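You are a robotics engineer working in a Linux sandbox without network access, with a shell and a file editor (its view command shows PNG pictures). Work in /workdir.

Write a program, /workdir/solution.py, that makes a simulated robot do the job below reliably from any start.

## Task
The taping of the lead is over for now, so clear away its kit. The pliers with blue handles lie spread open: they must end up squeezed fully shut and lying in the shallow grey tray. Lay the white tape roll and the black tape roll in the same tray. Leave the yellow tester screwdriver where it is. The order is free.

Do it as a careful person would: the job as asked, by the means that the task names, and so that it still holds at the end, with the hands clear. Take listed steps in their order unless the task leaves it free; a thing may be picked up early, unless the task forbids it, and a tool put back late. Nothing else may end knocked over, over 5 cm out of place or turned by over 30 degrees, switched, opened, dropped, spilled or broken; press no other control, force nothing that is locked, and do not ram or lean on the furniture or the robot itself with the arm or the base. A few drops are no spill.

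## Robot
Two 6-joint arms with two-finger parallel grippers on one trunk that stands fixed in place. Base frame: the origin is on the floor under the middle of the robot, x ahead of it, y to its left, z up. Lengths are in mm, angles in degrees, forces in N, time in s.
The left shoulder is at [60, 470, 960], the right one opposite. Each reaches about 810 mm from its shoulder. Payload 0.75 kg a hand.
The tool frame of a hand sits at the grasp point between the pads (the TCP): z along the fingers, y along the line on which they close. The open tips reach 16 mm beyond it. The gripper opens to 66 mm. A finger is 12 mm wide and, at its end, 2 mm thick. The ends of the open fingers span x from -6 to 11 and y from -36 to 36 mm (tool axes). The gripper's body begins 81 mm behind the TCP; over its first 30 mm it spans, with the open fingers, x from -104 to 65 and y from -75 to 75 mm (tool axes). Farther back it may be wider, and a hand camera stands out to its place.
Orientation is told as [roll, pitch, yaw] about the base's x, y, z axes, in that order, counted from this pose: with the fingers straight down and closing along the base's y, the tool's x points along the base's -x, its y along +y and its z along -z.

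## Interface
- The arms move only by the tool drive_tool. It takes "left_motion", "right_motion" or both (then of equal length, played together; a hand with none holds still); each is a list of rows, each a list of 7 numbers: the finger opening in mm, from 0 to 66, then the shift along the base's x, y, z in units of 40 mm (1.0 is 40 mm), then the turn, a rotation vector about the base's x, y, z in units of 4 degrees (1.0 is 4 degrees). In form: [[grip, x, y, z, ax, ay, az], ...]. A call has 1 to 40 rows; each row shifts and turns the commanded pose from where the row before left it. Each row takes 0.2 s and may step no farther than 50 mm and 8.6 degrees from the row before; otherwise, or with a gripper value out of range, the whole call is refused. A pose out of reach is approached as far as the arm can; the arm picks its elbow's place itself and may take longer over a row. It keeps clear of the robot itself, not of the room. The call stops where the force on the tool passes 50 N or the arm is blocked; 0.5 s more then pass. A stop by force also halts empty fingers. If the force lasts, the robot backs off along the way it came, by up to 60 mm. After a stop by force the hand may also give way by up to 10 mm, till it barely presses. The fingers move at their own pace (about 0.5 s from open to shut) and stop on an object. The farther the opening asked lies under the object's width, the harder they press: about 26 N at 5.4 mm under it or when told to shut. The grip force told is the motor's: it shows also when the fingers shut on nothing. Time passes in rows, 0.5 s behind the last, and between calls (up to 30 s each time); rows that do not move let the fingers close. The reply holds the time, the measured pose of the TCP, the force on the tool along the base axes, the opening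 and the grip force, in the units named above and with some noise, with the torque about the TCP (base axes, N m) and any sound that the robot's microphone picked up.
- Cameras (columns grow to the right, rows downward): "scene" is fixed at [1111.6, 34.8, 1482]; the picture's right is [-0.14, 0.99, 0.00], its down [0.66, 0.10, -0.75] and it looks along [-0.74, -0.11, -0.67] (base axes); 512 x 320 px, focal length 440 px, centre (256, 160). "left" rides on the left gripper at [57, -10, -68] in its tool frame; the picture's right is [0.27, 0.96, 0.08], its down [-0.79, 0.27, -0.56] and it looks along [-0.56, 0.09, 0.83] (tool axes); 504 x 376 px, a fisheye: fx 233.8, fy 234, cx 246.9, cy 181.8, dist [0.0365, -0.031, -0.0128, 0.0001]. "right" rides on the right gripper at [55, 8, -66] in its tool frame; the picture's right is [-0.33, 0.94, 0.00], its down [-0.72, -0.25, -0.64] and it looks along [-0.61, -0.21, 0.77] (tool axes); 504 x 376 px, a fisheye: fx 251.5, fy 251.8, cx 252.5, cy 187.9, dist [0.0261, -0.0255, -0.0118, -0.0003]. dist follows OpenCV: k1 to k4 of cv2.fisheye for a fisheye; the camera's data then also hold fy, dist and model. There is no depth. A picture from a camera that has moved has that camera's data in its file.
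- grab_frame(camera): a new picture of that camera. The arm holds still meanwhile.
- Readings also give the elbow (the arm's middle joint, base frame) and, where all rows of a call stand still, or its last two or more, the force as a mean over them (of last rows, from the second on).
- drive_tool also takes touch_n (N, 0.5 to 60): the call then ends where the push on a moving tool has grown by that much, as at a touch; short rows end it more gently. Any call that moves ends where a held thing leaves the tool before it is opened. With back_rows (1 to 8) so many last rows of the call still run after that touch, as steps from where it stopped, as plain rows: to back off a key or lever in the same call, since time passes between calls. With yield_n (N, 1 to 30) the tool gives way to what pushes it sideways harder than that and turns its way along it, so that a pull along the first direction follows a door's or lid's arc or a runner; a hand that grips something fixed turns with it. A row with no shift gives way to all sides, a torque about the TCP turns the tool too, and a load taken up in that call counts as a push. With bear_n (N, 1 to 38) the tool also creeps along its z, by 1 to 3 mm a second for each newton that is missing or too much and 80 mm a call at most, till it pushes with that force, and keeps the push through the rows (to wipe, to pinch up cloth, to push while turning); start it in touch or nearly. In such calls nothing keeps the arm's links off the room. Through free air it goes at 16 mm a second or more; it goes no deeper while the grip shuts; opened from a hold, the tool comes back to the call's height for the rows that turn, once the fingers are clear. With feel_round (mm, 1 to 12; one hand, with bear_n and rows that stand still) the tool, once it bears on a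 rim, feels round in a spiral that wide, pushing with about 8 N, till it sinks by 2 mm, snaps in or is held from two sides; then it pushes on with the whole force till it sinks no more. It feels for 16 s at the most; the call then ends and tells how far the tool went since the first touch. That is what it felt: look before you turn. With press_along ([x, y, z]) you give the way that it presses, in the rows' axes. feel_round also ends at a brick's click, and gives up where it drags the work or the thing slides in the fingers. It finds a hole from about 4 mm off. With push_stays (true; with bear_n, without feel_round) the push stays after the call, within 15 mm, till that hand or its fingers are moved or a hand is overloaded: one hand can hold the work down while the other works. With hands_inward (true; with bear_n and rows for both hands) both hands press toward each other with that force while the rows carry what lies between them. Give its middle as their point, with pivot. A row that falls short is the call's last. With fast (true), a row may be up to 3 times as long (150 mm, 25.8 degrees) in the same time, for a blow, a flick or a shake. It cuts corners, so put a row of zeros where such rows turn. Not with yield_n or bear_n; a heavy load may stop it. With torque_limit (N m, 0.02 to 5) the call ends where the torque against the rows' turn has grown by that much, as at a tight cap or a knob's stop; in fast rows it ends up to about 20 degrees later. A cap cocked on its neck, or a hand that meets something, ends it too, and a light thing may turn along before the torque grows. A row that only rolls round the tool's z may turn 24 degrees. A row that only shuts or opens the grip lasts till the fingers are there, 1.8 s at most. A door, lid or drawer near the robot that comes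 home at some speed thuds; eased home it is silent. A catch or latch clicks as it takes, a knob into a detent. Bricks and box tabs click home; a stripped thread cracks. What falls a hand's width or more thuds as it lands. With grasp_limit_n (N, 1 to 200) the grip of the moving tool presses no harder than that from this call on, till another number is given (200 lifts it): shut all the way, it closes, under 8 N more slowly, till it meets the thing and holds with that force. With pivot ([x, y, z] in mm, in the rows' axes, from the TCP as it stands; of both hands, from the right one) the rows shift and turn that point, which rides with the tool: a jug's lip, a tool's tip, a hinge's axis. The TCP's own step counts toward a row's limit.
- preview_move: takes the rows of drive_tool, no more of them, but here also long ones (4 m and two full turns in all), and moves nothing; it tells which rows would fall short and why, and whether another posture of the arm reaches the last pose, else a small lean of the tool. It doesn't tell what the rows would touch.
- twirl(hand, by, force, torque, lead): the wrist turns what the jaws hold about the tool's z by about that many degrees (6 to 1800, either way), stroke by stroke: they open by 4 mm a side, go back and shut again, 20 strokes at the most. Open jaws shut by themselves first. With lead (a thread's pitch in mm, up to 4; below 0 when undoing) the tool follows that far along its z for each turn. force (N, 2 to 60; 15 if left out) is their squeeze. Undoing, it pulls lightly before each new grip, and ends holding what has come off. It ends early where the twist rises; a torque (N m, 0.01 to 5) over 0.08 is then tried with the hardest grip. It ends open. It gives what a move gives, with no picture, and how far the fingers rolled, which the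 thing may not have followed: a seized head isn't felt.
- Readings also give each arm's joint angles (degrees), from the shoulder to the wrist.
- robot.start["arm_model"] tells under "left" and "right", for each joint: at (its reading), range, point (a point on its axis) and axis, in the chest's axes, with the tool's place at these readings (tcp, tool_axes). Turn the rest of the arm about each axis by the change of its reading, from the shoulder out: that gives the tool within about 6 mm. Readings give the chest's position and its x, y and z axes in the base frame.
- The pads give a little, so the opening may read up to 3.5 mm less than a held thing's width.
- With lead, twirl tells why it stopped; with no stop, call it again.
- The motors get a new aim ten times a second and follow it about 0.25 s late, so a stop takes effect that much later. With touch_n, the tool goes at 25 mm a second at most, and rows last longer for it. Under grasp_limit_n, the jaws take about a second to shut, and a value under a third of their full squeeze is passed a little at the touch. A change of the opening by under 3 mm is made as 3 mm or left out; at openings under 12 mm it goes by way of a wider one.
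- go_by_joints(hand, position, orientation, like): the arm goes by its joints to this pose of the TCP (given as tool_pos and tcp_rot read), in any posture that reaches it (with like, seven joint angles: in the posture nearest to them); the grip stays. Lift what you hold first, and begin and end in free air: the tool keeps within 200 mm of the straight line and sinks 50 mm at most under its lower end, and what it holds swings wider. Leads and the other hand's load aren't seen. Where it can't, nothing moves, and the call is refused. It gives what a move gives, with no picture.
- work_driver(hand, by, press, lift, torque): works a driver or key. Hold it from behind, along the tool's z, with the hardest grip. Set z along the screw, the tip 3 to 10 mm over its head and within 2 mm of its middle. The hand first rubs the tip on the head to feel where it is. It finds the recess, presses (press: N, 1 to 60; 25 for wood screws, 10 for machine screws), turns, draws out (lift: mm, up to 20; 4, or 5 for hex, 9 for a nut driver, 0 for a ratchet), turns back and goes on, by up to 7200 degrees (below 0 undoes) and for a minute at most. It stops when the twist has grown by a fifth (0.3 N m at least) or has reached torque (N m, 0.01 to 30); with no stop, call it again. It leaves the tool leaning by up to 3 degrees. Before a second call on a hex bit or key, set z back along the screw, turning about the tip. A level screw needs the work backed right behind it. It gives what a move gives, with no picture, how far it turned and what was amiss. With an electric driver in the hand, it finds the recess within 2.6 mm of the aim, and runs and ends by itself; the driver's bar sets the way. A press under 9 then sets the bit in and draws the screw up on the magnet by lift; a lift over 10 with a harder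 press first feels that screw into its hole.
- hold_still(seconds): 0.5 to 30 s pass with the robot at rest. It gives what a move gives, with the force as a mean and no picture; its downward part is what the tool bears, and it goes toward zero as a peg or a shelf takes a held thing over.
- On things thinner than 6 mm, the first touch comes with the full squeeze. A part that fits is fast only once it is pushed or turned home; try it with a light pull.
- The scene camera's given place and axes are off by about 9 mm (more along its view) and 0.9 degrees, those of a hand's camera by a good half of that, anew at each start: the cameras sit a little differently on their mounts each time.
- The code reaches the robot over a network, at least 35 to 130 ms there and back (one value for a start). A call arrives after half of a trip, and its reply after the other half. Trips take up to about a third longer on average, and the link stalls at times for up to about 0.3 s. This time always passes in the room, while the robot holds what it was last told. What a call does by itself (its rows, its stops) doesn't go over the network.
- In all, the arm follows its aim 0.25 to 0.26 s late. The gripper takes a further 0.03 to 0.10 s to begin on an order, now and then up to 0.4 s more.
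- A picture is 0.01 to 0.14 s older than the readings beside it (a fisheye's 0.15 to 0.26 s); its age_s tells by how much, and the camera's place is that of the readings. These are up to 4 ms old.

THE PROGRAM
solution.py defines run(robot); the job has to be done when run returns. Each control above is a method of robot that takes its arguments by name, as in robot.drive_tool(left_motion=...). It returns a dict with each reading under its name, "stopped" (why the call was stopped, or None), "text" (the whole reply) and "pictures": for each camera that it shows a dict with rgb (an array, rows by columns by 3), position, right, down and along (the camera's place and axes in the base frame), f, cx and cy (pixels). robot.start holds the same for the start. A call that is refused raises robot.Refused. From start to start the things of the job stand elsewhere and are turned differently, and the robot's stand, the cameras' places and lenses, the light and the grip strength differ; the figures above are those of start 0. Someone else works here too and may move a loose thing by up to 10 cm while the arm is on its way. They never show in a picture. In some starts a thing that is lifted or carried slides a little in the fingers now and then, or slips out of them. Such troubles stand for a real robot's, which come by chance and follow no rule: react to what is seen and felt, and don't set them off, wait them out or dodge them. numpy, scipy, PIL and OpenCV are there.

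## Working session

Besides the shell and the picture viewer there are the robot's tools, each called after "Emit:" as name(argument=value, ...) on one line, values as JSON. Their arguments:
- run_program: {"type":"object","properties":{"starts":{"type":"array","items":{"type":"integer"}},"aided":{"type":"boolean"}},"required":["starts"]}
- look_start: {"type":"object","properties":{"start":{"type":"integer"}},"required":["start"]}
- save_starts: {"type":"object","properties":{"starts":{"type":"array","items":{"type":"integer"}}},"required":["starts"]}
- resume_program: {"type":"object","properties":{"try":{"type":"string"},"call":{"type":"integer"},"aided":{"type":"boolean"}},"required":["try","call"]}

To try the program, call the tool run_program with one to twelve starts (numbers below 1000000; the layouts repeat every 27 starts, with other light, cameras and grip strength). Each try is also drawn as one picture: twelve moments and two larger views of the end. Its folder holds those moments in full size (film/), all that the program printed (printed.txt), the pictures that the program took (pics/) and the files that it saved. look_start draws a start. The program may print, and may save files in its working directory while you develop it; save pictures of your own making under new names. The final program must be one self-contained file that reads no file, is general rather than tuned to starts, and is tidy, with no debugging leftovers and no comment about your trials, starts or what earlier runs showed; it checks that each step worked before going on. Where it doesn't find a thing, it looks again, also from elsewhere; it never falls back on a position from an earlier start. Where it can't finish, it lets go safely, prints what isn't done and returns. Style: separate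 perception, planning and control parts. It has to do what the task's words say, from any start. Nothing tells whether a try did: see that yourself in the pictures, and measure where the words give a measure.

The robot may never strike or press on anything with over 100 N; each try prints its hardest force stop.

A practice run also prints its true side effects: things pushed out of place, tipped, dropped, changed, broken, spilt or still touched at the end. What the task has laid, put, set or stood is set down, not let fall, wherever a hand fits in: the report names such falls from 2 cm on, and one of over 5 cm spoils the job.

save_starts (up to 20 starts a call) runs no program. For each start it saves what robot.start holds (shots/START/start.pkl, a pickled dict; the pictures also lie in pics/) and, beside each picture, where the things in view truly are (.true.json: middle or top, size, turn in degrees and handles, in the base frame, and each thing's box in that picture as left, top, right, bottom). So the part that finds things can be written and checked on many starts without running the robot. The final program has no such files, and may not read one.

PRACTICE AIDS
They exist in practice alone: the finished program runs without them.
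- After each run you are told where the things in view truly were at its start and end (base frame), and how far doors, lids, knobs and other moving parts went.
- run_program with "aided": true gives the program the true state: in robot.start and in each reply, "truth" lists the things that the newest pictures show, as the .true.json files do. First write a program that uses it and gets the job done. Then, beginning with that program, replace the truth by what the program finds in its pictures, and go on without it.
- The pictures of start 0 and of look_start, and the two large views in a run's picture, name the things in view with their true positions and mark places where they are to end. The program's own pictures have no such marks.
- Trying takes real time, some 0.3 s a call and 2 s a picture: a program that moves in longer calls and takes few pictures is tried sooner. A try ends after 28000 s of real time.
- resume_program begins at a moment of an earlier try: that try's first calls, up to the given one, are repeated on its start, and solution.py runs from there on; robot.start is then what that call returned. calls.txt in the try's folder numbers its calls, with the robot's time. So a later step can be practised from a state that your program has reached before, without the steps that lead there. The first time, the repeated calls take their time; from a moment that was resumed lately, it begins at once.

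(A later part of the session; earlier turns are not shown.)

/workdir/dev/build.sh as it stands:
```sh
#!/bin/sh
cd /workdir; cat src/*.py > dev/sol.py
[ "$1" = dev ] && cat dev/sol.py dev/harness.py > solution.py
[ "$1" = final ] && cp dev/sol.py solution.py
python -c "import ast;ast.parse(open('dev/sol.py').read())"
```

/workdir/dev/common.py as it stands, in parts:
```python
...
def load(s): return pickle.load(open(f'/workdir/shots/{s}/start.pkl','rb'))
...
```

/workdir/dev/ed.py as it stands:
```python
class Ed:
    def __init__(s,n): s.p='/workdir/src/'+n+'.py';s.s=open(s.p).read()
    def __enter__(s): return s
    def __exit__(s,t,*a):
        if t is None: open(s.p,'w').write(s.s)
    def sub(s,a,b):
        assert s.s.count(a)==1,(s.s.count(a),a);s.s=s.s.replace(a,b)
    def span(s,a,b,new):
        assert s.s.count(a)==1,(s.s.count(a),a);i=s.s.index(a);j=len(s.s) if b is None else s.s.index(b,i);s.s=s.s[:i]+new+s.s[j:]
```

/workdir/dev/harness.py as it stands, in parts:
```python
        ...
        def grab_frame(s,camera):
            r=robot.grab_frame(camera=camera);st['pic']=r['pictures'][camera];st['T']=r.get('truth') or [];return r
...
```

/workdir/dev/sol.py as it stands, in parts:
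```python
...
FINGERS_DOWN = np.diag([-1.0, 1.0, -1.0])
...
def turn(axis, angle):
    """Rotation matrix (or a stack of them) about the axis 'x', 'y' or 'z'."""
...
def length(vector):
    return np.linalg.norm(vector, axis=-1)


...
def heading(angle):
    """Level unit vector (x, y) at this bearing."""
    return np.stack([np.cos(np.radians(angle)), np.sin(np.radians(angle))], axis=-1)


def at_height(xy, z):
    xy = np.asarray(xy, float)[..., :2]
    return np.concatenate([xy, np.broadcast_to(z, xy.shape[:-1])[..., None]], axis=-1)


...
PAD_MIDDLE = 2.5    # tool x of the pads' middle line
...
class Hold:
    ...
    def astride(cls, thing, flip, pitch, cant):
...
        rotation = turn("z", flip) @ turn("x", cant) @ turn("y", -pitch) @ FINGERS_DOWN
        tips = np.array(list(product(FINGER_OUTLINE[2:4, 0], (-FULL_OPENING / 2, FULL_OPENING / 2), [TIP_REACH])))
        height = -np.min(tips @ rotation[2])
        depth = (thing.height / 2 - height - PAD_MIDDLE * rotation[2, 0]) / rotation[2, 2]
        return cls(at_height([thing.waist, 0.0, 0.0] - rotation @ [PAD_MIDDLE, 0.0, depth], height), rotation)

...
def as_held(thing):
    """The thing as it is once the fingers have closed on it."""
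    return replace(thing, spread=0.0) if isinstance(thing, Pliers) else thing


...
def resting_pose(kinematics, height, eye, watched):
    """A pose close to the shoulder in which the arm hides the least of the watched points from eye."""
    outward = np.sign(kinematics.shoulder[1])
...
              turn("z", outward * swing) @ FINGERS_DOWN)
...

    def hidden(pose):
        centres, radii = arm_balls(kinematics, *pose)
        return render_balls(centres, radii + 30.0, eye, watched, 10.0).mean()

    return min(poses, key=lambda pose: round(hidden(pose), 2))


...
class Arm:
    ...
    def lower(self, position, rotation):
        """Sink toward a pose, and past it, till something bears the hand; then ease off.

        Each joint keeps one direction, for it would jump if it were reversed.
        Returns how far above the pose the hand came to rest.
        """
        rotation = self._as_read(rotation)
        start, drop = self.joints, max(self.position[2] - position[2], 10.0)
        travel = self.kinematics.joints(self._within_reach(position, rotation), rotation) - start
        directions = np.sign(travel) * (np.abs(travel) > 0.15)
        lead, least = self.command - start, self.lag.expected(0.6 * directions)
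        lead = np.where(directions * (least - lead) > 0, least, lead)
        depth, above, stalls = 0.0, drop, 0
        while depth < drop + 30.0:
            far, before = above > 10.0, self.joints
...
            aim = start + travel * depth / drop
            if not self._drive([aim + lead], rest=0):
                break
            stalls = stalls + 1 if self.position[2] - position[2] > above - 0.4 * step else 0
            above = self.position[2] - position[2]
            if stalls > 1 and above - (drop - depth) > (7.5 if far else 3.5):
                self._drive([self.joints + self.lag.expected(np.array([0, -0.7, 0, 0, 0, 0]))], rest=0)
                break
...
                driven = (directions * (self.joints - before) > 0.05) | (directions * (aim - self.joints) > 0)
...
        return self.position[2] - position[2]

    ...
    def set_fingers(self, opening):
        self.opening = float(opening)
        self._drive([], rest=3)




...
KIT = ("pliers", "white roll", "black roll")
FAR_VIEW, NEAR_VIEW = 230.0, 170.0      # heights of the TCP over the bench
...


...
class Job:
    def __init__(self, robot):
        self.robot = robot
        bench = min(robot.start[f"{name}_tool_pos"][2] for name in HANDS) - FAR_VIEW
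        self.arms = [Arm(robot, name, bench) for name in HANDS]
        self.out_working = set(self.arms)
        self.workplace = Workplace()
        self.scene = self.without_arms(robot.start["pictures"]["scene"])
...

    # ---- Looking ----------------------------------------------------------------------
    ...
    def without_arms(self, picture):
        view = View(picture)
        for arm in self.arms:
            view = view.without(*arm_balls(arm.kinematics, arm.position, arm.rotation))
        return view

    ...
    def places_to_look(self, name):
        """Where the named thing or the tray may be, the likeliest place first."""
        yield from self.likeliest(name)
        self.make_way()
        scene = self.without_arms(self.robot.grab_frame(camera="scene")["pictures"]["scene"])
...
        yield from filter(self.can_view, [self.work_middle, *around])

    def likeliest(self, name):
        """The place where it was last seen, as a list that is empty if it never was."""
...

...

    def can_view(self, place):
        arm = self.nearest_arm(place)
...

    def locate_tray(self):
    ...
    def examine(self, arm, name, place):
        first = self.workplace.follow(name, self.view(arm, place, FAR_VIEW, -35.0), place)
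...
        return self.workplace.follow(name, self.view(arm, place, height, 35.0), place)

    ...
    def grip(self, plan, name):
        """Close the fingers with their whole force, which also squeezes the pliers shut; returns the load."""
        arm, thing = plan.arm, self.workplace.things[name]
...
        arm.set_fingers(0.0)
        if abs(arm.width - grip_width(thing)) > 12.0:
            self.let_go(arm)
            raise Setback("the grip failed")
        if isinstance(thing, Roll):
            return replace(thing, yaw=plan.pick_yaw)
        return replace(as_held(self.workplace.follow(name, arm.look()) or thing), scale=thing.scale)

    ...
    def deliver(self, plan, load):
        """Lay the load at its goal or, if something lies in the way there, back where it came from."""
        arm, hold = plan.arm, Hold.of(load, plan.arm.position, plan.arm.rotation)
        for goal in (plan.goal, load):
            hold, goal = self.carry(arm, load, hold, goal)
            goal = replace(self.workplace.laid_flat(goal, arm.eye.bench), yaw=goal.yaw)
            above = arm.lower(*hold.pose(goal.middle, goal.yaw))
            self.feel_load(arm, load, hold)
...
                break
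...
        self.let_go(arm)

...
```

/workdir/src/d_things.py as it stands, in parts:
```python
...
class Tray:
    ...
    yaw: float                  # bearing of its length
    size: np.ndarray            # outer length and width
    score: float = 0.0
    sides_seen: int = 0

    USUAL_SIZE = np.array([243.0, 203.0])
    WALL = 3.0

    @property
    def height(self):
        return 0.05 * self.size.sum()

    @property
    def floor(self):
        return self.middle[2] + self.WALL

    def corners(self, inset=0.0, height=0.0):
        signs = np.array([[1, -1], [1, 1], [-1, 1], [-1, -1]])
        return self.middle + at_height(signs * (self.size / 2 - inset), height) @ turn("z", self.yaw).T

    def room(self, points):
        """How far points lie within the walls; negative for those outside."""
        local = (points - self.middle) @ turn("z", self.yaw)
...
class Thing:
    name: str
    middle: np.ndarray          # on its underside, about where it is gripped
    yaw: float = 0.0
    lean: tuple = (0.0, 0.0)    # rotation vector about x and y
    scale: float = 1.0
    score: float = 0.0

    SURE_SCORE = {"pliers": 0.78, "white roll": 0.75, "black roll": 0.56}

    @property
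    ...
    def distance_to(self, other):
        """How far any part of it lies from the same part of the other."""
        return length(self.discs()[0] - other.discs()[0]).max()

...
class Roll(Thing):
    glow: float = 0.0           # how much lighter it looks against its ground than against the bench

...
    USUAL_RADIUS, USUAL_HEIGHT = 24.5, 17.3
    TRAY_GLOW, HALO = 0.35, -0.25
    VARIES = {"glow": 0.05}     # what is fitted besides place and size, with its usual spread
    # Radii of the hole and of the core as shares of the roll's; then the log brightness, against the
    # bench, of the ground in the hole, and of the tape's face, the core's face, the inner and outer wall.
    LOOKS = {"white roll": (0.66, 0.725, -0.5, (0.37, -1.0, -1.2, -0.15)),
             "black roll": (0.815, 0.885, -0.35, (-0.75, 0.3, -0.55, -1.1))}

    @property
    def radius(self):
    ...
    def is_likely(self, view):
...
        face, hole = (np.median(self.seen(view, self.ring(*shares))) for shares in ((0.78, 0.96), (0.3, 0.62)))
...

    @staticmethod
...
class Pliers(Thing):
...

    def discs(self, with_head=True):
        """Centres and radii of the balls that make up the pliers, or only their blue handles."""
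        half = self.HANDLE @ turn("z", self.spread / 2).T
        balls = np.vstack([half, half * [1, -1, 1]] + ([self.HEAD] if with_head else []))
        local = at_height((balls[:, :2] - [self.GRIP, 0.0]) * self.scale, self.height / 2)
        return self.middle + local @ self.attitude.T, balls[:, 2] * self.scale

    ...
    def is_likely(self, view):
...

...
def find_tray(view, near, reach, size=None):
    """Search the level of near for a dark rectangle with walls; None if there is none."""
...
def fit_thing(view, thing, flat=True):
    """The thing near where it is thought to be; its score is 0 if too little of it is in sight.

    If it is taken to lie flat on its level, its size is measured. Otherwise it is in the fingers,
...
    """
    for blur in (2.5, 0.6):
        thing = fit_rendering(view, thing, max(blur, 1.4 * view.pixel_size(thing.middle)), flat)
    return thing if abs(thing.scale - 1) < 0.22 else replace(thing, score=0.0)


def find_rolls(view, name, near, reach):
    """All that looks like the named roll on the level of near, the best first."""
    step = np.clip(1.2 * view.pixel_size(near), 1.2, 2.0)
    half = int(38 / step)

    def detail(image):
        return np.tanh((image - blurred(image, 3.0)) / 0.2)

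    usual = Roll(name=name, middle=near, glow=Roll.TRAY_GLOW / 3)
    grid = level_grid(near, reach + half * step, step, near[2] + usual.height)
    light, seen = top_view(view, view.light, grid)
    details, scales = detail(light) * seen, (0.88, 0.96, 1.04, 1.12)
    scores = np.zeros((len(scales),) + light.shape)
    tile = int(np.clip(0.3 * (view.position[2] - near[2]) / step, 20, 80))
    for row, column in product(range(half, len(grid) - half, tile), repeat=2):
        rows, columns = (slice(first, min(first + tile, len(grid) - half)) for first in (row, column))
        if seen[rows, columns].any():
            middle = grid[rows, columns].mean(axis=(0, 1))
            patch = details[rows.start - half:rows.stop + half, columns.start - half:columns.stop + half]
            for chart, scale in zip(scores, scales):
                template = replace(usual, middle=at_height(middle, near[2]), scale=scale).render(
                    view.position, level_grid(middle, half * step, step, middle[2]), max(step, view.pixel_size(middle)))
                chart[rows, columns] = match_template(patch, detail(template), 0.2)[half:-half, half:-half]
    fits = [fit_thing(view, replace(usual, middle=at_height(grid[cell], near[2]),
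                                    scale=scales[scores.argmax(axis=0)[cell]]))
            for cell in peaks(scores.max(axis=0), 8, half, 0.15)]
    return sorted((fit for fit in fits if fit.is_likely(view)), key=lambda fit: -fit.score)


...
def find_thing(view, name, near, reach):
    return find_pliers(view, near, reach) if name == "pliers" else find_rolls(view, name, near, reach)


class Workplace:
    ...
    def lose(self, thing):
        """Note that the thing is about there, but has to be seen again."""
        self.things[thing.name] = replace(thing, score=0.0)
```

```bash
cd /workdir/dev && export OMP_NUM_THREADS=1 OPENBLAS_NUM_THREADS=1 && grep -n "4 \* steps\[-1\]" ../src/d_things.py && python - <<'EOF'
from ed import Ed
with Ed('d_things') as e:
    e.sub('''        """Only the white roll's face is much lighter than its hole."""
''','''        """The white roll's face is much lighter than its hole; the black roll's pattern is fainter."""
''')
    e.sub('''        return face - hole > 0.62 if self.name == "white roll" else face - hole < 0.58
''','''        if self.name == "white roll":
            return self.score > 0.81 and face - hole > 0.62
        return self.score > 0.42 and face - hole < 0.58
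''')
    e.sub("if fit.score > 0.3 and fit.is_likely(view))","if fit.is_likely(view))")
    e.sub("if fit.score > 0.7 and fit.is_likely(view))","if fit.is_likely(view))")
    e.sub("return -5 < self.spread < 40","return self.score > 0.7 and -5 < self.spread < 40")
    e.sub("its size is measured; otherwise its height and its lean.","its size is measured. Otherwise it is in the fingers,\n    where it may have slid up or down and tipped about the line on which they close.")
with Ed('e_plan') as e:
    e.sub('''        """The pads on both sides of the thing's middle, the lowest fingertip on the ground."""
''','''        """The pads on both sides of the thing's waist, the lowest fingertip on the ground."""
''')
    e.sub("at_height(-rotation @ [PAD_MIDDLE, 0.0, depth], height)","at_height([thing.waist, 0.0, 0.0] - rotation @ [PAD_MIDDLE, 0.0, depth], height)")
    e.sub('''    poses = [(at_height(kinematics.shoulder[:2] + 230 * heading(outward * swing), height),
              turn("z", outward * swing) @ FINGERS_DOWN) for swing in (10, 35, -15)]
''','''    poses = [(at_height(kinematics.shoulder[:2] + radius * heading(outward * swing), height),
              turn("z", outward * swing) @ FINGERS_DOWN)
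             for radius, swing in ((230, 10), (230, 35), (230, -15), (380, 10), (380, 35))]
''')
with Ed('d_things') as e:
    e.sub('''    USUAL_RADIUS, USUAL_HEIGHT = 24.5, 17.3
''','''    waist = 0.0                 # how far from its middle, along its yaw, it is gripped
    USUAL_RADIUS, USUAL_HEIGHT = 24.5, 17.3
''')
    e.sub('''    def discs(self, with_head=True):
''','''    @property
    def waist(self):
        """The grip lies just behind the handles' guards, which swing back as the pliers shut."""
        return np.interp(self.spread, (0.0, 22.0), (8.0, 0.0)) * self.scale

    def discs(self, with_head=True):
''')
    e.sub("# on its underside, below the place where it is gripped","# on its underside, about where it is gripped")
with Ed('f_control') as e:
    e.sub('''            far, before = above > 10.0, self.joints
            depth += 3.5 if far else 2.5
''','''            far, before = above > 10.0, self.joints
            step = 3.5 if far else 2.5
            depth += step
''')
    e.sub("> above - 1.0 else 0","> above - 0.4 * step else 0")
    e.sub('''            driven = (directions * (self.joints - before) > 0.05) | (directions * (aim - self.joints) > 0)
            lead += 0.7 * far * driven * (aim - self.joints)
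''','''            if far and (stalls == 0 or depth < 10.0):
                driven = (directions * (self.joints - before) > 0.05) | (directions * (aim - self.joints) > 0)
                lead += 0.7 * driven * (aim - self.joints)
''')
with Ed('g_job') as e:
    e.sub('''        self.scene = self.without_arms(robot.start["pictures"]["scene"])
''','''        self.scene = self.without_arms(robot.start["pictures"]["scene"])
        self.once_put_back = set()
''')
    e.span('''        self.scene = self.without_arms(self.robot.grab_frame''','''    def can_view''','''        scene = self.without_arms(self.robot.grab_frame(camera="scene")["pictures"]["scene"])
        yield from self.hints(scene, name)[:2]
        around = self.work_middle + at_height(260.0 * heading(np.array([90, -90, 135, -135, 45, -45, 180, 0])), 0.0)
        yield from filter(self.can_view, [self.work_middle, *around])

    def likeliest(self, name):
        """The place where it was last seen, as a list that is empty if it never was."""
        known = self.workplace.things.get(name)
        return [known.middle] if known else self.hints(self.scene, name)[:1]

    def hints(self, scene, name):
        """Places where a picture of the scene camera seems to show the named thing or the tray."""
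        near = at_height(self.work_middle, self.bench)
        found = [find_tray(scene, near, WORK_REACH)] if name == "tray" else find_thing(scene, name, near, WORK_REACH)
        return [thing.middle for thing in found if thing and self.can_view(thing.middle)]

''')
    e.sub('''        return arm.distance_to(place) < 800.0 and place[0] > arm.kinematics.shoulder[0] + 100.0
''','''        return (arm.distance_to(place) < 800.0 and place[0] > arm.kinematics.shoulder[0] + 100.0
                and length((place - self.work_middle)[:2]) < WORK_REACH)
''')
    e.sub('''FAR_VIEW, NEAR_VIEW = 230.0, 170.0      # heights of the TCP over the bench
''','''FAR_VIEW, NEAR_VIEW = 230.0, 170.0      # heights of the TCP over the bench
WORK_REACH = 520.0                      # how far from the middle of the work things are sought
''')
    e.sub('''        place, height = (first.middle, NEAR_VIEW) if first else (place, FAR_VIEW)
''','''        place, height = (first.middle, NEAR_VIEW) if first and self.can_view(first.middle) else (place, FAR_VIEW)
''')
    e.sub('''        self.workplace.lose(thing)
        arm.set_fingers(0.0)
''','''        self.workplace.lose(as_held(thing))
        arm.set_fingers(0.0)
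''')
    e.sub('''            if above < 12.0:
                break
''','''            if above < 12.5 or load.name in self.once_put_back:
                break
            self.once_put_back.add(load.name)
''')
EOF
./build.sh dev && echo built
```

```text
296:        rise, lean = (0.0, 0.0) if flat else (4 * steps[-1], 6 * steps[-2] * view.rotation[:2, 1])
built
```

Emit:
run_program(starts=[21,22,23,24,25,26,27,28,29,30,37,70], aided=true)

```text
start 21: the program ran to its end; ended at 241 s after 168 calls; force stops 0; side effects: none; picture: runs/012_start21/film.png
truly, at the start (base frame, mm): pliers handle middle [617.0, -232.0, 857.0], turned to 25.0 degrees (shut 0.0, open 32.0); combination pliers middle [651.0, -269.0, 857.0], turned 38.0 degrees; bench tray top [441.0, -47.0, 853.0], turned 98.0 degrees; insulating tape roll middle [310.0, 254.0, 859.0], turned 96.0 degrees; insulating tape roll middle [493.0, 172.0, 859.0], turned -31.0 degrees; bench tray middle [441.0, -47.0, 861.0], turned 98.0 degrees; light bulb middle [675.0, 203.0, 878.0], turned -118.0 degrees; socket one switch middle [585.0, 399.0, 925.0], turned to -22.0 degrees (shut -22.0, open 22.0); hand lamp holder middle [730.0, 168.0, 870.0], turned -118.0 degrees
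truly, at the end (base frame, mm): pliers handle middle [441.0, -67.0, 860.0], turned to 0.0 degrees (shut 0.0, open 32.0); combination pliers middle [444.0, -92.0, 861.0], turned 28.0 degrees; bench tray top [442.0, -48.0, 853.0], turned 98.0 degrees; insulating tape roll middle [372.0, -2.0, 862.0], turned -171.0 degrees; insulating tape roll middle [460.0, 9.0, 862.0], turned 54.0 degrees; battery tester slider middle [338.0, 653.0, 879.0], slid to 0.0 (shut 0.0, open 14.0); battery tester middle [360.0, 692.0, 864.0], turned -85.0 degrees; socket two switch middle [577.0, 490.0, 925.0], turned to -22.0 degrees (shut -22.0, open 22.0); bulb holder switch middle [567.0, 592.0, 925.0], turned to -22.0 degrees (shut -22.0, open 22.0); socket one switch middle [585.0, 399.0, 925.0], turned to -22.0 degrees (shut -22.0, open 22.0); blackened bulb middle [646.0, 600.0, 990.0], turned -85.0 degrees
truly, parts that move: pliers handle turns from 0 (shut) to 32 (open) degrees: 25 at the start, -0 to 25 on the way, 0 at the end; socket one switch turns from -22 (shut) to 22 (open) degrees: -22 at the start, -22 to -22 on the way, -22 at the end; battery tester slider slides from 0 (shut) to 14 (open) mm: 0 at the start, 0 to 0 on the way, 0 at the end; socket two switch turns from -22 (shut) to 22 (open) degrees: -22 at the start, -22 to -22 on the way, -22 at the end; bulb holder switch turns from -22 (shut) to 22 (open) degrees: -22 at the start, -22 to -22 on the way, -22 at the end; main breaker turns from -32 (shut) to 32 (open) degrees: 32 at the start, 32 to 32 on the way, 32 at the end
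The shut pliers and both rolls lie in the tray.
t 241.1 looks 29

start 22: the program ran to its end; ended at 225 s after 157 calls; force stops 0; side effects: none; picture: runs/012_start22/film.png
truly, at the start (base frame, mm): pliers handle middle [240.0, -389.0, 757.0], turned to 25.0 degrees (shut 0.0, open 32.0); combination pliers middle [288.0, -381.0, 757.0], turned 96.0 degrees; bench tray top [434.0, -158.0, 753.0], turned -107.0 degrees; insulating tape roll middle [324.0, 19.0, 758.0], turned 74.0 degrees; insulating tape roll middle [424.0, 151.0, 758.0], turned 95.0 degrees; bench tray middle [434.0, -158.0, 761.0], turned -107.0 degrees; light bulb middle [592.0, 58.0, 777.0], turned -129.0 degrees; hand lamp holder middle [637.0, 14.0, 770.0], turned -129.0 degrees; socket one switch middle [546.0, 261.0, 815.0], turned to -22.0 degrees (shut -22.0, open 22.0)
truly, at the end (base frame, mm): pliers handle middle [422.0, -145.0, 760.0], turned to 0.0 degrees (shut 0.0, open 32.0); combination pliers middle [423.0, -168.0, 760.0], turned 23.0 degrees; bench tray top [434.0, -158.0, 752.0], turned -107.0 degrees; insulating tape roll middle [473.0, -224.0, 761.0], turned 75.0 degrees; insulating tape roll middle [390.0, -104.0, 761.0], turned 34.0 degrees; battery tester slider middle [360.0, 548.0, 775.0], slid to 0.0 (shut 0.0, open 13.0); battery tester middle [389.0, 581.0, 762.0], turned -96.0 degrees; socket two switch middle [555.0, 349.0, 815.0], turned to -22.0 degrees (shut -22.0, open 22.0); socket one switch middle [546.0, 261.0, 815.0], turned to -22.0 degrees (shut -22.0, open 22.0)
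truly, parts that move: pliers handle turns from 0 (shut) to 32 (open) degrees: 25 at the start, -0 to 25 on the way, 0 at the end; socket one switch turns from -22 (shut) to 22 (open) degrees: -22 at the start, -22 to -22 on the way, -22 at the end; battery tester slider slides from 0 (shut) to 13 (open) mm: 0 at the start, 0 to 0 on the way, 0 at the end; socket two switch turns from -22 (shut) to 22 (open) degrees: -22 at the start, -22 to -22 on the way, -22 at the end; main breaker turns from -32 (shut) to 32 (open) degrees: 32 at the start, 32 to 32 on the way, 32 at the end; bulb holder switch turns from -22 (shut) to 22 (open) degrees: -22 at the start, -22 to -22 on the way, -22 at the end
The shut pliers and both rolls lie in the tray.
t 225.1 looks 29

start 23: the program ran to its end; ended at 287 s after 192 calls; force stops 0; side effects: none; picture: runs/012_start23/film.png
truly, at the start (base frame, mm): pliers handle middle [355.0, -293.0, 774.0], turned to 25.0 degrees (shut 0.0, open 32.0); combination pliers middle [310.0, -314.0, 774.0], turned -70.0 degrees; bench tray top [536.0, -34.0, 769.0], turned 82.0 degrees; insulating tape roll middle [325.0, 106.0, 775.0], turned -66.0 degrees; insulating tape roll middle [408.0, 268.0, 775.0], turned -135.0 degrees; bench tray middle [536.0, -34.0, 778.0], turned 82.0 degrees; light bulb middle [702.0, 162.0, 795.0], turned -129.0 degrees
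truly, at the end (base frame, mm): pliers handle middle [529.0, -51.0, 777.0], turned to 0.0 degrees (shut 0.0, open 32.0); combination pliers middle [527.0, -75.0, 777.0], turned 15.0 degrees; bench tray top [536.0, -34.0, 769.0], turned 82.0 degrees; insulating tape roll middle [504.0, 34.0, 778.0], turned 28.0 degrees; insulating tape roll middle [473.0, -15.0, 778.0], turned -38.0 degrees
truly, parts that move: pliers handle turns from 0 (shut) to 32 (open) degrees: 25 at the start, -0 to 25 on the way, 0 at the end; battery tester slider slides from 0 (shut) to 13 (open) mm: 0 at the start, 0 to 0 on the way, 0 at the end; bulb holder switch turns from -22 (shut) to 22 (open) degrees: -22 at the start, -22 to -22 on the way, -22 at the end; socket one switch turns from -22 (shut) to 22 (open) degrees: -22 at the start, -22 to -22 on the way, -22 at the end; socket two switch turns from -22 (shut) to 22 (open) degrees: -22 at the start, -22 to -22 on the way, -22 at the end
right arm: stopped in row 4 (right hand): the held thing left the tool; the commanded pose is now the measured one
pliers: slipped out of the fingers
The shut pliers and both rolls lie in the tray.
t 287.0 looks 35

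start 24: the program ran to its end; ended at 285 s after 180 calls; force stops 0; side effects: none; picture: runs/012_start24/film.png
truly, at the start (base frame, mm): pliers handle middle [524.0, -236.0, 703.0], turned to 25.0 degrees (shut 0.0, open 32.0); combination pliers middle [485.0, -257.0, 703.0], turned -66.0 degrees; bench tray top [343.0, -42.0, 699.0], turned -95.0 degrees; insulating tape roll middle [291.0, 133.0, 704.0], turned -116.0 degrees; insulating tape roll middle [288.0, 218.0, 704.0], turned 169.0 degrees; bench tray middle [343.0, -42.0, 706.0], turned -95.0 degrees; light bulb middle [541.0, 166.0, 721.0], turned -122.0 degrees; hand lamp holder middle [586.0, 131.0, 714.0], turned -122.0 degrees; socket one switch middle [475.0, 344.0, 758.0], turned to -22.0 degrees (shut -22.0, open 22.0); open wire joint middle [845.0, -320.0, 698.0], turned -71.0 degrees
truly, at the end (base frame, mm): pliers handle middle [344.0, -41.0, 705.0], turned to 0.0 degrees (shut 0.0, open 32.0); combination pliers middle [347.0, -62.0, 706.0], turned 28.0 degrees; bench tray top [347.0, -39.0, 699.0], turned -95.0 degrees; insulating tape roll middle [279.0, -30.0, 707.0], turned -101.0 degrees; insulating tape roll middle [327.0, 9.0, 707.0], turned 33.0 degrees; battery tester slider middle [274.0, 581.0, 720.0], slid to 0.0 (shut 0.0, open 12.0); blackened bulb middle [541.0, 515.0, 815.0], turned -89.0 degrees; battery tester middle [297.0, 614.0, 708.0], turned -89.0 degrees; socket one switch middle [475.0, 344.0, 758.0], turned to -22.0 degrees (shut -22.0, open 22.0)
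truly, parts that move: pliers handle turns from 0 (shut) to 32 (open) degrees: 25 at the start, -0 to 25 on the way, 0 at the end; socket one switch turns from -22 (shut) to 22 (open) degrees: -22 at the start, -22 to -22 on the way, -22 at the end; battery tester slider slides from 0 (shut) to 12 (open) mm: 0 at the start, 0 to 0 on the way, 0 at the end; bulb holder switch turns from -22 (shut) to 22 (open) degrees: -22 at the start, -22 to -22 on the way, -22 at the end; socket two switch turns from -22 (shut) to 22 (open) degrees: -22 at the start, -22 to -22 on the way, -22 at the end; main breaker turns from -32 (shut) to 32 (open) degrees: 32 at the start, 32 to 32 on the way, 32 at the end
white roll: no longer where it was seen
The shut pliers and both rolls lie in the tray.
t 284.6 looks 31

start 25: the program ran to its end; ended at 259 s after 168 calls; force stops 0; side effects: none; picture: runs/012_start25/film.png
truly, at the start (base frame, mm): pliers handle middle [294.0, -334.0, 828.0], turned to 25.0 degrees (shut 0.0, open 32.0); combination pliers middle [322.0, -295.0, 828.0], turned 139.0 degrees; bench tray top [418.0, -67.0, 824.0], turned -87.0 degrees; insulating tape roll middle [447.0, 163.0, 829.0], turned 9.0 degrees; insulating tape roll middle [440.0, 296.0, 829.0], turned -55.0 degrees; bench tray middle [418.0, -67.0, 832.0], turned -87.0 degrees; light bulb middle [645.0, 143.0, 848.0], turned -126.0 degrees; hand lamp holder middle [692.0, 101.0, 841.0], turned -126.0 degrees; socket one switch middle [587.0, 342.0, 893.0], turned to -22.0 degrees (shut -22.0, open 22.0)
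truly, at the end (base frame, mm): pliers handle middle [416.0, -74.0, 831.0], turned to 0.0 degrees (shut 0.0, open 32.0); combination pliers middle [421.0, -97.0, 831.0], turned 33.0 degrees; bench tray top [417.0, -67.0, 824.0], turned -87.0 degrees; insulating tape roll middle [403.0, -19.0, 832.0], turned -24.0 degrees; insulating tape roll middle [340.0, -23.0, 832.0], turned 58.0 degrees; battery tester slider middle [386.0, 618.0, 849.0], slid to 0.0 (shut 0.0, open 13.0); battery tester middle [413.0, 652.0, 834.0], turned -93.0 degrees; socket one switch middle [587.0, 342.0, 893.0], turned to -22.0 degrees (shut -22.0, open 22.0)
truly, parts that move: pliers handle turns from 0 (shut) to 32 (open) degrees: 25 at the start, -0 to 25 on the way, 0 at the end; socket one switch turns from -22 (shut) to 22 (open) degrees: -22 at the start, -22 to -22 on the way, -22 at the end; battery tester slider slides from 0 (shut) to 13 (open) mm: 0 at the start, 0 to 0 on the way, 0 at the end; bulb holder switch turns from -22 (shut) to 22 (open) degrees: -22 at the start, -22 to -22 on the way, -22 at the end; socket two switch turns from -22 (shut) to 22 (open) degrees: -22 at the start, -22 to -22 on the way, -22 at the end; main breaker turns from -32 (shut) to 32 (open) degrees: 32 at the start, 32 to 32 on the way, 32 at the end
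The shut pliers and both rolls lie in the tray.
t 259.4 looks 30

start 26: the program ran to its end; ended at 345 s after 243 calls; force stops 0; side effects: none; picture: runs/012_start26/film.png
truly, at the start (base frame, mm): pliers handle middle [359.0, -325.0, 722.0], turned to 25.0 degrees (shut 0.0, open 32.0); combination pliers middle [312.0, -334.0, 722.0], turned -84.0 degrees; bench tray top [460.0, -114.0, 717.0], turned -81.0 degrees; insulating tape roll middle [345.0, 170.0, 723.0], turned 147.0 degrees; insulating tape roll middle [444.0, 198.0, 723.0], turned -5.0 degrees; bench tray middle [460.0, -114.0, 726.0], turned -81.0 degrees; light bulb middle [638.0, 78.0, 742.0], turned -130.0 degrees; socket one switch middle [595.0, 280.0, 778.0], turned to -22.0 degrees (shut -22.0, open 22.0); hand lamp holder middle [682.0, 34.0, 734.0], turned -130.0 degrees; socket two switch middle [605.0, 366.0, 778.0], turned to -22.0 degrees (shut -22.0, open 22.0)
truly, at the end (base frame, mm): pliers handle middle [444.0, -112.0, 725.0], turned to 0.0 degrees (shut 0.0, open 32.0); combination pliers middle [455.0, -132.0, 725.0], turned 47.0 degrees; bench tray top [461.0, -114.0, 717.0], turned -81.0 degrees; insulating tape roll middle [396.0, -83.0, 726.0], turned 45.0 degrees; insulating tape roll middle [529.0, -157.0, 726.0], turned 104.0 degrees; battery tester slider middle [415.0, 566.0, 739.0], slid to 0.0 (shut 0.0, open 13.0); battery tester middle [444.0, 598.0, 727.0], turned -97.0 degrees; bulb holder switch middle [617.0, 463.0, 778.0], turned to -22.0 degrees (shut -22.0, open 22.0); socket two switch middle [605.0, 366.0, 778.0], turned to -22.0 degrees (shut -22.0, open 22.0)
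truly, parts that move: pliers handle turns from 0 (shut) to 32 (open) degrees: 25 at the start, -0 to 25.7 on the way, 0 at the end; socket one switch turns from -22 (shut) to 22 (open) degrees: -22 at the start, -22 to -22 on the way, -22 at the end; socket two switch turns from -22 (shut) to 22 (open) degrees: -22 at the start, -22 to -22 on the way, -22 at the end; battery tester slider slides from 0 (shut) to 13 (open) mm: 0 at the start, 0 to 0 on the way, 0 at the end; bulb holder switch turns from -22 (shut) to 22 (open) degrees: -22 at the start, -22 to -22 on the way, -22 at the end; main breaker turns from -32 (shut) to 32 (open) degrees: 32 at the start, 32 to 32 on the way, 32 at the end
pliers: the fingers didn't come to rest beside it
The shut pliers and both rolls lie in the tray.
t 344.9 looks 41

start 27: the program ran to its end; ended at 244 s after 178 calls; force stops 0; side effects: none; picture: runs/012_start27/film.png
truly, at the start (base frame, mm): pliers handle middle [602.0, -244.0, 791.0], turned to 25.0 degrees (shut 0.0, open 32.0); combination pliers middle [565.0, -278.0, 791.0], turned -51.0 degrees; bench tray top [527.0, 1.0, 787.0], turned -86.0 degrees; insulating tape roll middle [440.0, 181.0, 792.0], turned 19.0 degrees; insulating tape roll middle [465.0, 289.0, 792.0], turned -108.0 degrees; bench tray middle [527.0, 1.0, 795.0], turned -86.0 degrees
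truly, at the end (base frame, mm): pliers handle middle [532.0, -16.0, 794.0], turned to 0.0 degrees (shut 0.0, open 32.0); combination pliers middle [536.0, -40.0, 795.0], turned 28.0 degrees; bench tray top [528.0, 3.0, 787.0], turned -86.0 degrees; insulating tape roll middle [451.0, 42.0, 796.0], turned 62.0 degrees; insulating tape roll middle [521.0, 45.0, 796.0], turned -82.0 degrees; battery tester slider middle [389.0, 706.0, 810.0], slid to -0.0 (shut 0.0, open 13.0); battery tester middle [410.0, 745.0, 797.0], turned -83.0 degrees; socket two switch middle [629.0, 549.0, 853.0], turned to -22.0 degrees (shut -22.0, open 22.0); bulb holder switch middle [618.0, 650.0, 853.0], turned to -22.0 degrees (shut -22.0, open 22.0); socket one switch middle [640.0, 459.0, 853.0], turned to -22.0 degrees (shut -22.0, open 22.0)
truly, parts that move: pliers handle turns from 0 (shut) to 32 (open) degrees: 25 at the start, -0 to 25 on the way, 0 at the end; battery tester slider slides from 0 (shut) to 13 (open) mm: -0 at the start, -0 to -0 on the way, -0 at the end; socket two switch turns from -22 (shut) to 22 (open) degrees: -22 at the start, -22 to -22 on the way, -22 at the end; socket one switch turns from -22 (shut) to 22 (open) degrees: -22 at the start, -22 to -22 on the way, -22 at the end; bulb holder switch turns from -22 (shut) to 22 (open) degrees: -22 at the start, -22 to -22 on the way, -22 at the end; top parts chest drawer slides from 0 (shut) to 487 (open) mm: 0 at the start, 0 to 0 on the way, 0 at the end; second parts chest drawer slides from 0 (shut) to 487 (open) mm: 0 at the start, 0 to 0 on the way, 0 at the end
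pliers: the fingers didn't come to rest beside it
The shut pliers and both rolls lie in the tray.
t 243.8 looks 32

start 28: the program ran to its end; ended at 229 s after 164 calls; force stops 0; side effects: none; picture: runs/012_start28/film.png
truly, at the start (base frame, mm): pliers handle middle [479.0, -352.0, 692.0], turned to 25.0 degrees (shut 0.0, open 32.0); combination pliers middle [439.0, -373.0, 692.0], turned -67.0 degrees; bench tray top [341.0, -64.0, 688.0], turned 96.0 degrees; insulating tape roll middle [366.0, 147.0, 693.0], turned 16.0 degrees; insulating tape roll middle [427.0, 254.0, 693.0], turned 114.0 degrees; bench tray middle [341.0, -64.0, 695.0], turned 96.0 degrees; light bulb middle [565.0, 158.0, 711.0], turned -121.0 degrees; hand lamp holder middle [612.0, 124.0, 704.0], turned -121.0 degrees; socket one switch middle [494.0, 339.0, 746.0], turned to -22.0 degrees (shut -22.0, open 22.0); hand lamp lead middle [751.0, -20.0, 689.0]; socket two switch middle [490.0, 422.0, 746.0], turned to -22.0 degrees (shut -22.0, open 22.0)
truly, at the end (base frame, mm): pliers handle middle [339.0, -79.0, 695.0], turned to 0.0 degrees (shut 0.0, open 32.0); combination pliers middle [343.0, -100.0, 695.0], turned 30.0 degrees; bench tray top [341.0, -63.0, 688.0], turned 96.0 degrees; insulating tape roll middle [338.0, -21.0, 696.0], turned -24.0 degrees; insulating tape roll middle [272.0, -33.0, 696.0], turned 56.0 degrees; socket one switch middle [494.0, 339.0, 746.0], turned to -22.0 degrees (shut -22.0, open 22.0)
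truly, parts that move: pliers handle turns from 0 (shut) to 32 (open) degrees: 25 at the start, -0 to 25 on the way, 0 at the end; socket one switch turns from -22 (shut) to 22 (open) degrees: -22 at the start, -22 to -22 on the way, -22 at the end; socket two switch turns from -22 (shut) to 22 (open) degrees: -22 at the start, -22 to -22 on the way, -22 at the end; battery tester slider slides from 0 (shut) to 12 (open) mm: 0 at the start, 0 to 0 on the way, 0 at the end; bulb holder switch turns from -22 (shut) to 22 (open) degrees: -22 at the start, -22 to -22 on the way, -22 at the end; main breaker turns from -32 (shut) to 32 (open) degrees: 32 at the start, 32 to 32 on the way, 32 at the end; bare copper core turns from 0 (shut) to 360 (open) degrees: 0 at the start, 0 to 0 on the way, 0 at the end
The shut pliers and both rolls lie in the tray.
t 228.9 looks 29

start 29: the program ran to its end; ended at 219 s after 160 calls; force stops 0; side effects: none; picture: runs/012_start29/film.png
truly, at the start (base frame, mm): pliers handle middle [443.0, -228.0, 818.0], turned to 25.0 degrees (shut 0.0, open 32.0); combination pliers middle [444.0, -276.0, 818.0], turned -3.0 degrees; bench tray top [430.0, 36.0, 814.0], turned -97.0 degrees; insulating tape roll middle [360.0, 314.0, 819.0], turned 22.0 degrees; insulating tape roll middle [535.0, 267.0, 819.0], turned 64.0 degrees; bench tray middle [430.0, 36.0, 822.0], turned -97.0 degrees; light bulb middle [678.0, 231.0, 838.0], turned -129.0 degrees; hand lamp holder middle [723.0, 187.0, 831.0], turned -129.0 degrees; socket one switch middle [630.0, 433.0, 883.0], turned to -22.0 degrees (shut -22.0, open 22.0)
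truly, at the end (base frame, mm): pliers handle middle [419.0, 47.0, 821.0], turned to 0.0 degrees (shut 0.0, open 32.0); combination pliers middle [425.0, 24.0, 821.0], turned 32.0 degrees; bench tray top [430.0, 39.0, 814.0], turned -97.0 degrees; insulating tape roll middle [465.0, -19.0, 823.0], turned 83.0 degrees; insulating tape roll middle [388.0, 87.0, 823.0], turned 12.0 degrees; battery tester slider middle [444.0, 719.0, 839.0], slid to -0.0 (shut 0.0, open 13.0); battery tester middle [473.0, 752.0, 825.0], turned -96.0 degrees; socket one switch middle [630.0, 433.0, 883.0], turned to -22.0 degrees (shut -22.0, open 22.0); socket two switch middle [639.0, 521.0, 883.0], turned to -22.0 degrees (shut -22.0, open 22.0); bulb holder switch middle [649.0, 619.0, 883.0], turned to -22.0 degrees (shut -22.0, open 22.0)
truly, parts that move: pliers handle turns from 0 (shut) to 32 (open) degrees: 25 at the start, -0 to 25 on the way, 0 at the end; socket one switch turns from -22 (shut) to 22 (open) degrees: -22 at the start, -22 to -22 on the way, -22 at the end; battery tester slider slides from 0 (shut) to 13 (open) mm: -0 at the start, -0 to -0 on the way, -0 at the end; socket two switch turns from -22 (shut) to 22 (open) degrees: -22 at the start, -22 to -22 on the way, -22 at the end; bulb holder switch turns from -22 (shut) to 22 (open) degrees: -22 at the start, -22 to -22 on the way, -22 at the end
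The shut pliers and both rolls lie in the tray.
t 219.2 looks 29

start 30: the program ran to its end; ended at 240 s after 165 calls; force stops 0; side effects: none; picture: runs/012_start30/film.png
truly, at the start (base frame, mm): pliers handle middle [369.0, -440.0, 862.0], turned to 25.0 degrees (shut 0.0, open 32.0); combination pliers middle [322.0, -424.0, 862.0], turned -114.0 degrees; bench tray top [502.0, -140.0, 858.0], turned -88.0 degrees; insulating tape roll middle [288.0, 18.0, 863.0], turned -128.0 degrees; insulating tape roll middle [457.0, 184.0, 863.0], turned 29.0 degrees; battery tester slider middle [379.0, 563.0, 884.0], slid to 0.0 (shut 0.0, open 13.0); battery tester middle [407.0, 597.0, 869.0], turned -94.0 degrees; bulb holder switch middle [593.0, 469.0, 930.0], turned to -22.0 degrees (shut -22.0, open 22.0); socket two switch middle [587.0, 368.0, 930.0], turned to -22.0 degrees (shut -22.0, open 22.0); blackened bulb middle [671.0, 464.0, 994.0], turned -94.0 degrees; socket one switch middle [581.0, 278.0, 930.0], turned to -22.0 degrees (shut -22.0, open 22.0); main breaker middle [639.0, 578.0, 934.0], turned to 32.0 degrees (shut -32.0, open 32.0); bench tray middle [502.0, -140.0, 866.0], turned -88.0 degrees
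truly, at the end (base frame, mm): pliers handle middle [486.0, -126.0, 865.0], turned to 0.0 degrees (shut 0.0, open 32.0); combination pliers middle [493.0, -149.0, 865.0], turned 37.0 degrees; bench tray top [502.0, -140.0, 858.0], turned -88.0 degrees; insulating tape roll middle [520.0, -197.0, 867.0], turned -56.0 degrees; insulating tape roll middle [441.0, -81.0, 867.0], turned -25.0 degrees; socket one switch middle [581.0, 278.0, 930.0], turned to -22.0 degrees (shut -22.0, open 22.0)
truly, parts that move: pliers handle turns from 0 (shut) to 32 (open) degrees: 25 at the start, -0 to 25 on the way, 0 at the end; battery tester slider slides from 0 (shut) to 13 (open) mm: 0 at the start, 0 to 0 on the way, 0 at the end; bulb holder switch turns from -22 (shut) to 22 (open) degrees: -22 at the start, -22 to -22 on the way, -22 at the end; socket two switch turns from -22 (shut) to 22 (open) degrees: -22 at the start, -22 to -22 on the way, -22 at the end; socket one switch turns from -22 (shut) to 22 (open) degrees: -22 at the start, -22 to -22 on the way, -22 at the end; main breaker turns from -32 (shut) to 32 (open) degrees: 32 at the start, 32 to 32 on the way, 32 at the end
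The shut pliers and both rolls lie in the tray.
t 240.0 looks 30

start 37: the program ran to its end; ended at 262 s after 171 calls; force stops 0; side effects: none; picture: runs/012_start37/film.png
truly, at the start (base frame, mm): pliers handle middle [366.0, -326.0, 772.0], turned to 25.0 degrees (shut 0.0, open 32.0); combination pliers middle [344.0, -364.0, 773.0], turned -35.0 degrees; bench tray top [461.0, -100.0, 768.0], turned -168.0 degrees; insulating tape roll middle [330.0, 145.0, 774.0], turned -45.0 degrees; insulating tape roll middle [464.0, 58.0, 774.0], turned -102.0 degrees; bench tray middle [461.0, -100.0, 776.0], turned -168.0 degrees; light bulb middle [587.0, 130.0, 791.0], turned -121.0 degrees; socket one switch middle [517.0, 308.0, 834.0], turned to -22.0 degrees (shut -22.0, open 22.0); hand lamp holder middle [633.0, 97.0, 784.0], turned -121.0 degrees; socket two switch middle [513.0, 388.0, 834.0], turned to -22.0 degrees (shut -22.0, open 22.0)
truly, at the end (base frame, mm): pliers handle middle [493.0, -102.0, 775.0], turned to 0.0 degrees (shut 0.0, open 32.0); combination pliers middle [476.0, -88.0, 776.0], turned -109.0 degrees; bench tray top [462.0, -99.0, 768.0], turned -168.0 degrees; insulating tape roll middle [411.0, -99.0, 777.0], turned -102.0 degrees; insulating tape roll middle [424.0, -48.0, 777.0], turned -115.0 degrees; battery tester slider middle [310.0, 543.0, 792.0], slid to 0.0 (shut 0.0, open 12.0); battery tester middle [332.0, 576.0, 779.0], turned -88.0 degrees; blackened bulb middle [579.0, 482.0, 891.0], turned -88.0 degrees
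truly, parts that move: pliers handle turns from 0 (shut) to 32 (open) degrees: 25 at the start, -0 to 25 on the way, 0 at the end; socket one switch turns from -22 (shut) to 22 (open) degrees: -22 at the start, -22 to -22 on the way, -22 at the end; socket two switch turns from -22 (shut) to 22 (open) degrees: -22 at the start, -22 to -22 on the way, -22 at the end; battery tester slider slides from 0 (shut) to 12 (open) mm: 0 at the start, 0 to 0 on the way, 0 at the end; bulb holder switch turns from -22 (shut) to 22 (open) degrees: -22 at the start, -22 to -22 on the way, -22 at the end; main breaker turns from -32 (shut) to 32 (open) degrees: 32 at the start, 32 to 32 on the way, 32 at the end
The shut pliers and both rolls lie in the tray.
t 261.8 looks 31

start 70: the program ran to its end; ended at 265 s after 175 calls; force stops 0; side effects: none; picture: runs/012_start70/film.png
truly, at the start (base frame, mm): pliers handle middle [339.0, -298.0, 704.0], turned to 25.0 degrees (shut 0.0, open 32.0); combination pliers middle [296.0, -311.0, 704.0], turned -78.0 degrees; bench tray top [378.0, 77.0, 700.0], turned -107.0 degrees; insulating tape roll middle [353.0, 252.0, 705.0], turned -136.0 degrees; insulating tape roll middle [387.0, 324.0, 705.0], turned -86.0 degrees; bench tray middle [378.0, 77.0, 708.0], turned -107.0 degrees; light bulb middle [609.0, 187.0, 723.0], turned -130.0 degrees; hand lamp holder middle [650.0, 146.0, 716.0], turned -130.0 degrees
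truly, at the end (base frame, mm): pliers handle middle [383.0, 77.0, 707.0], turned to 0.0 degrees (shut 0.0, open 32.0); combination pliers middle [379.0, 98.0, 707.0], turned -150.0 degrees; bench tray top [382.0, 78.0, 700.0], turned -107.0 degrees; insulating tape roll middle [343.0, 139.0, 708.0], turned -133.0 degrees; insulating tape roll middle [417.0, 41.0, 708.0], turned -114.0 degrees; battery tester slider middle [399.0, 644.0, 721.0], slid to 0.0 (shut 0.0, open 12.0); battery tester middle [427.0, 674.0, 709.0], turned -97.0 degrees
truly, parts that move: pliers handle turns from 0 (shut) to 32 (open) degrees: 25 at the start, -0 to 25 on the way, 0 at the end; battery tester slider slides from 0 (shut) to 12 (open) mm: 0 at the start, 0 to 0 on the way, 0 at the end; socket one switch turns from -22 (shut) to 22 (open) degrees: -22 at the start, -22 to -22 on the way, -22 at the end; socket two switch turns from -22 (shut) to 22 (open) degrees: -22 at the start, -22 to -22 on the way, -22 at the end; bare copper core turns from 0 (shut) to 360 (open) degrees: -0 at the start, -0 to -0 on the way, -0 at the end; bulb holder switch turns from -22 (shut) to 22 (open) degrees: -22 at the start, -22 to -22 on the way, -22 at the end; main breaker turns from -32 (shut) to 32 (open) degrees: 32 at the start, 32 to 32 on the way, 32 at the end
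right arm: stopped in row 4 (right hand): the held thing left the tool; the commanded pose is now the measured one
pliers: slipped out of the fingers
The shut pliers and both rolls lie in the tray.
t 264.9 looks 31
```

```bash
cd /workdir/dev && export OMP_NUM_THREADS=1 OPENBLAS_NUM_THREADS=1 && python sm.py '012_*'
```

```text
012_start21 [25s Pr c1.9 p-20] L0.6 L2.2 [102s Wl c1.1 p-5] L-0.3 L0.3 [173s Bl c2.8 p-20] L0.6 L-0.9
012_start22 [25s Pr c8.0 p15] L-0.7 L3.5 [95s Wr c0.0 p0] L-0.0 L0.7 [162s Bl c3.6 p-25] L0.3 L2.9
012_start23 [23s Pr c12.1 p25 k-3] L6.2 !54:stopped in row 4 (right hand): the held thing left **57s#6 slipped out of the fingers** [65s Pr c7.6 p-10] L0.1 tilt-pliers7#15 L8.5 [142s Wl c5.6 p20] L0.2 L1.3 [210s Bl c6.4 p-20] L2.5 L-5.9
012_start24 [31s Pr c0.3 p0] L-0.8 L0.3 [117s Wr c4.6 p-25] **128s#14 no longer where it was seen** [149s Wl c4.4 p0] L0.2 L0.0 [212s Bl c0.6 p-5] L0.2 L-1.1
012_start25 [24s Pr c1.7 p0] L0.3 L0.8 [108s Wl c1.2 p-10] L1.2 L-0.1 [169s Bl c3.4 p10] L0.6 L1.9
012_start26 [24s Pr c11.4 p10] L10.6 **48s#5 the fingers didn't come to r** [58s Pr c1.5 p0] L2.4 L-0.5 [138s Wl c8.0 p-25] L0.3 L-0.6 [215s Bl c8.8 p0 relay] L0.3 L-1.1 [281s Br c0.2 p0] L1.0 L1.0
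012_start27 [24s Pr c3.4 p-20] L12.2 **43s#5 the fingers didn't come to r** [52s Pr c2.1 p-20] L1.1 L1.2 [126s Wl c0.8 p-5] L1.2 L-0.9 [186s Bl c1.9 p-20] L1.4 L3.9
012_start28 [25s Pr c2.8 p0] L-0.2 L0.6 [107s Wl c0.3 p-5] L0.0 L-0.7 [167s Bl c0.1 p0] L-0.6 L0.1
012_start29 [28s Pr c4.2 p-10] L1.6 L8.7 TRAY+4#11 [94s Wl c2.7 p-20] L0.7 L-0.1 [162s Bl c0.0 p0] L-0.1 L-0.1
012_start30 [22s Pr c0.8 p0] L-0.9 L1.4 [100s Wr c0.2 p0] L-1.1 L1.4 [175s Bl c12.4 p-30] L1.3 L-2.6
012_start37 [24s Pr c3.1 p15] L0.5 L-0.7 [109s Wr c6.5 p-30] L2.5 L3.1 [204s Bl c1.8 p-20] L0.9 L1.1
012_start70 [38s Pr c14.7 p25 k-6] L-0.2 L14.0 !116:stopped in row 4 (right hand): the held thing left **121s#12 slipped out of the fingers** [149s Wl c0.2 p5] L-0.5 L3.4 [204s Bl c0.1 p0] L-1.0 L-1.4 TRAY+4#30
```

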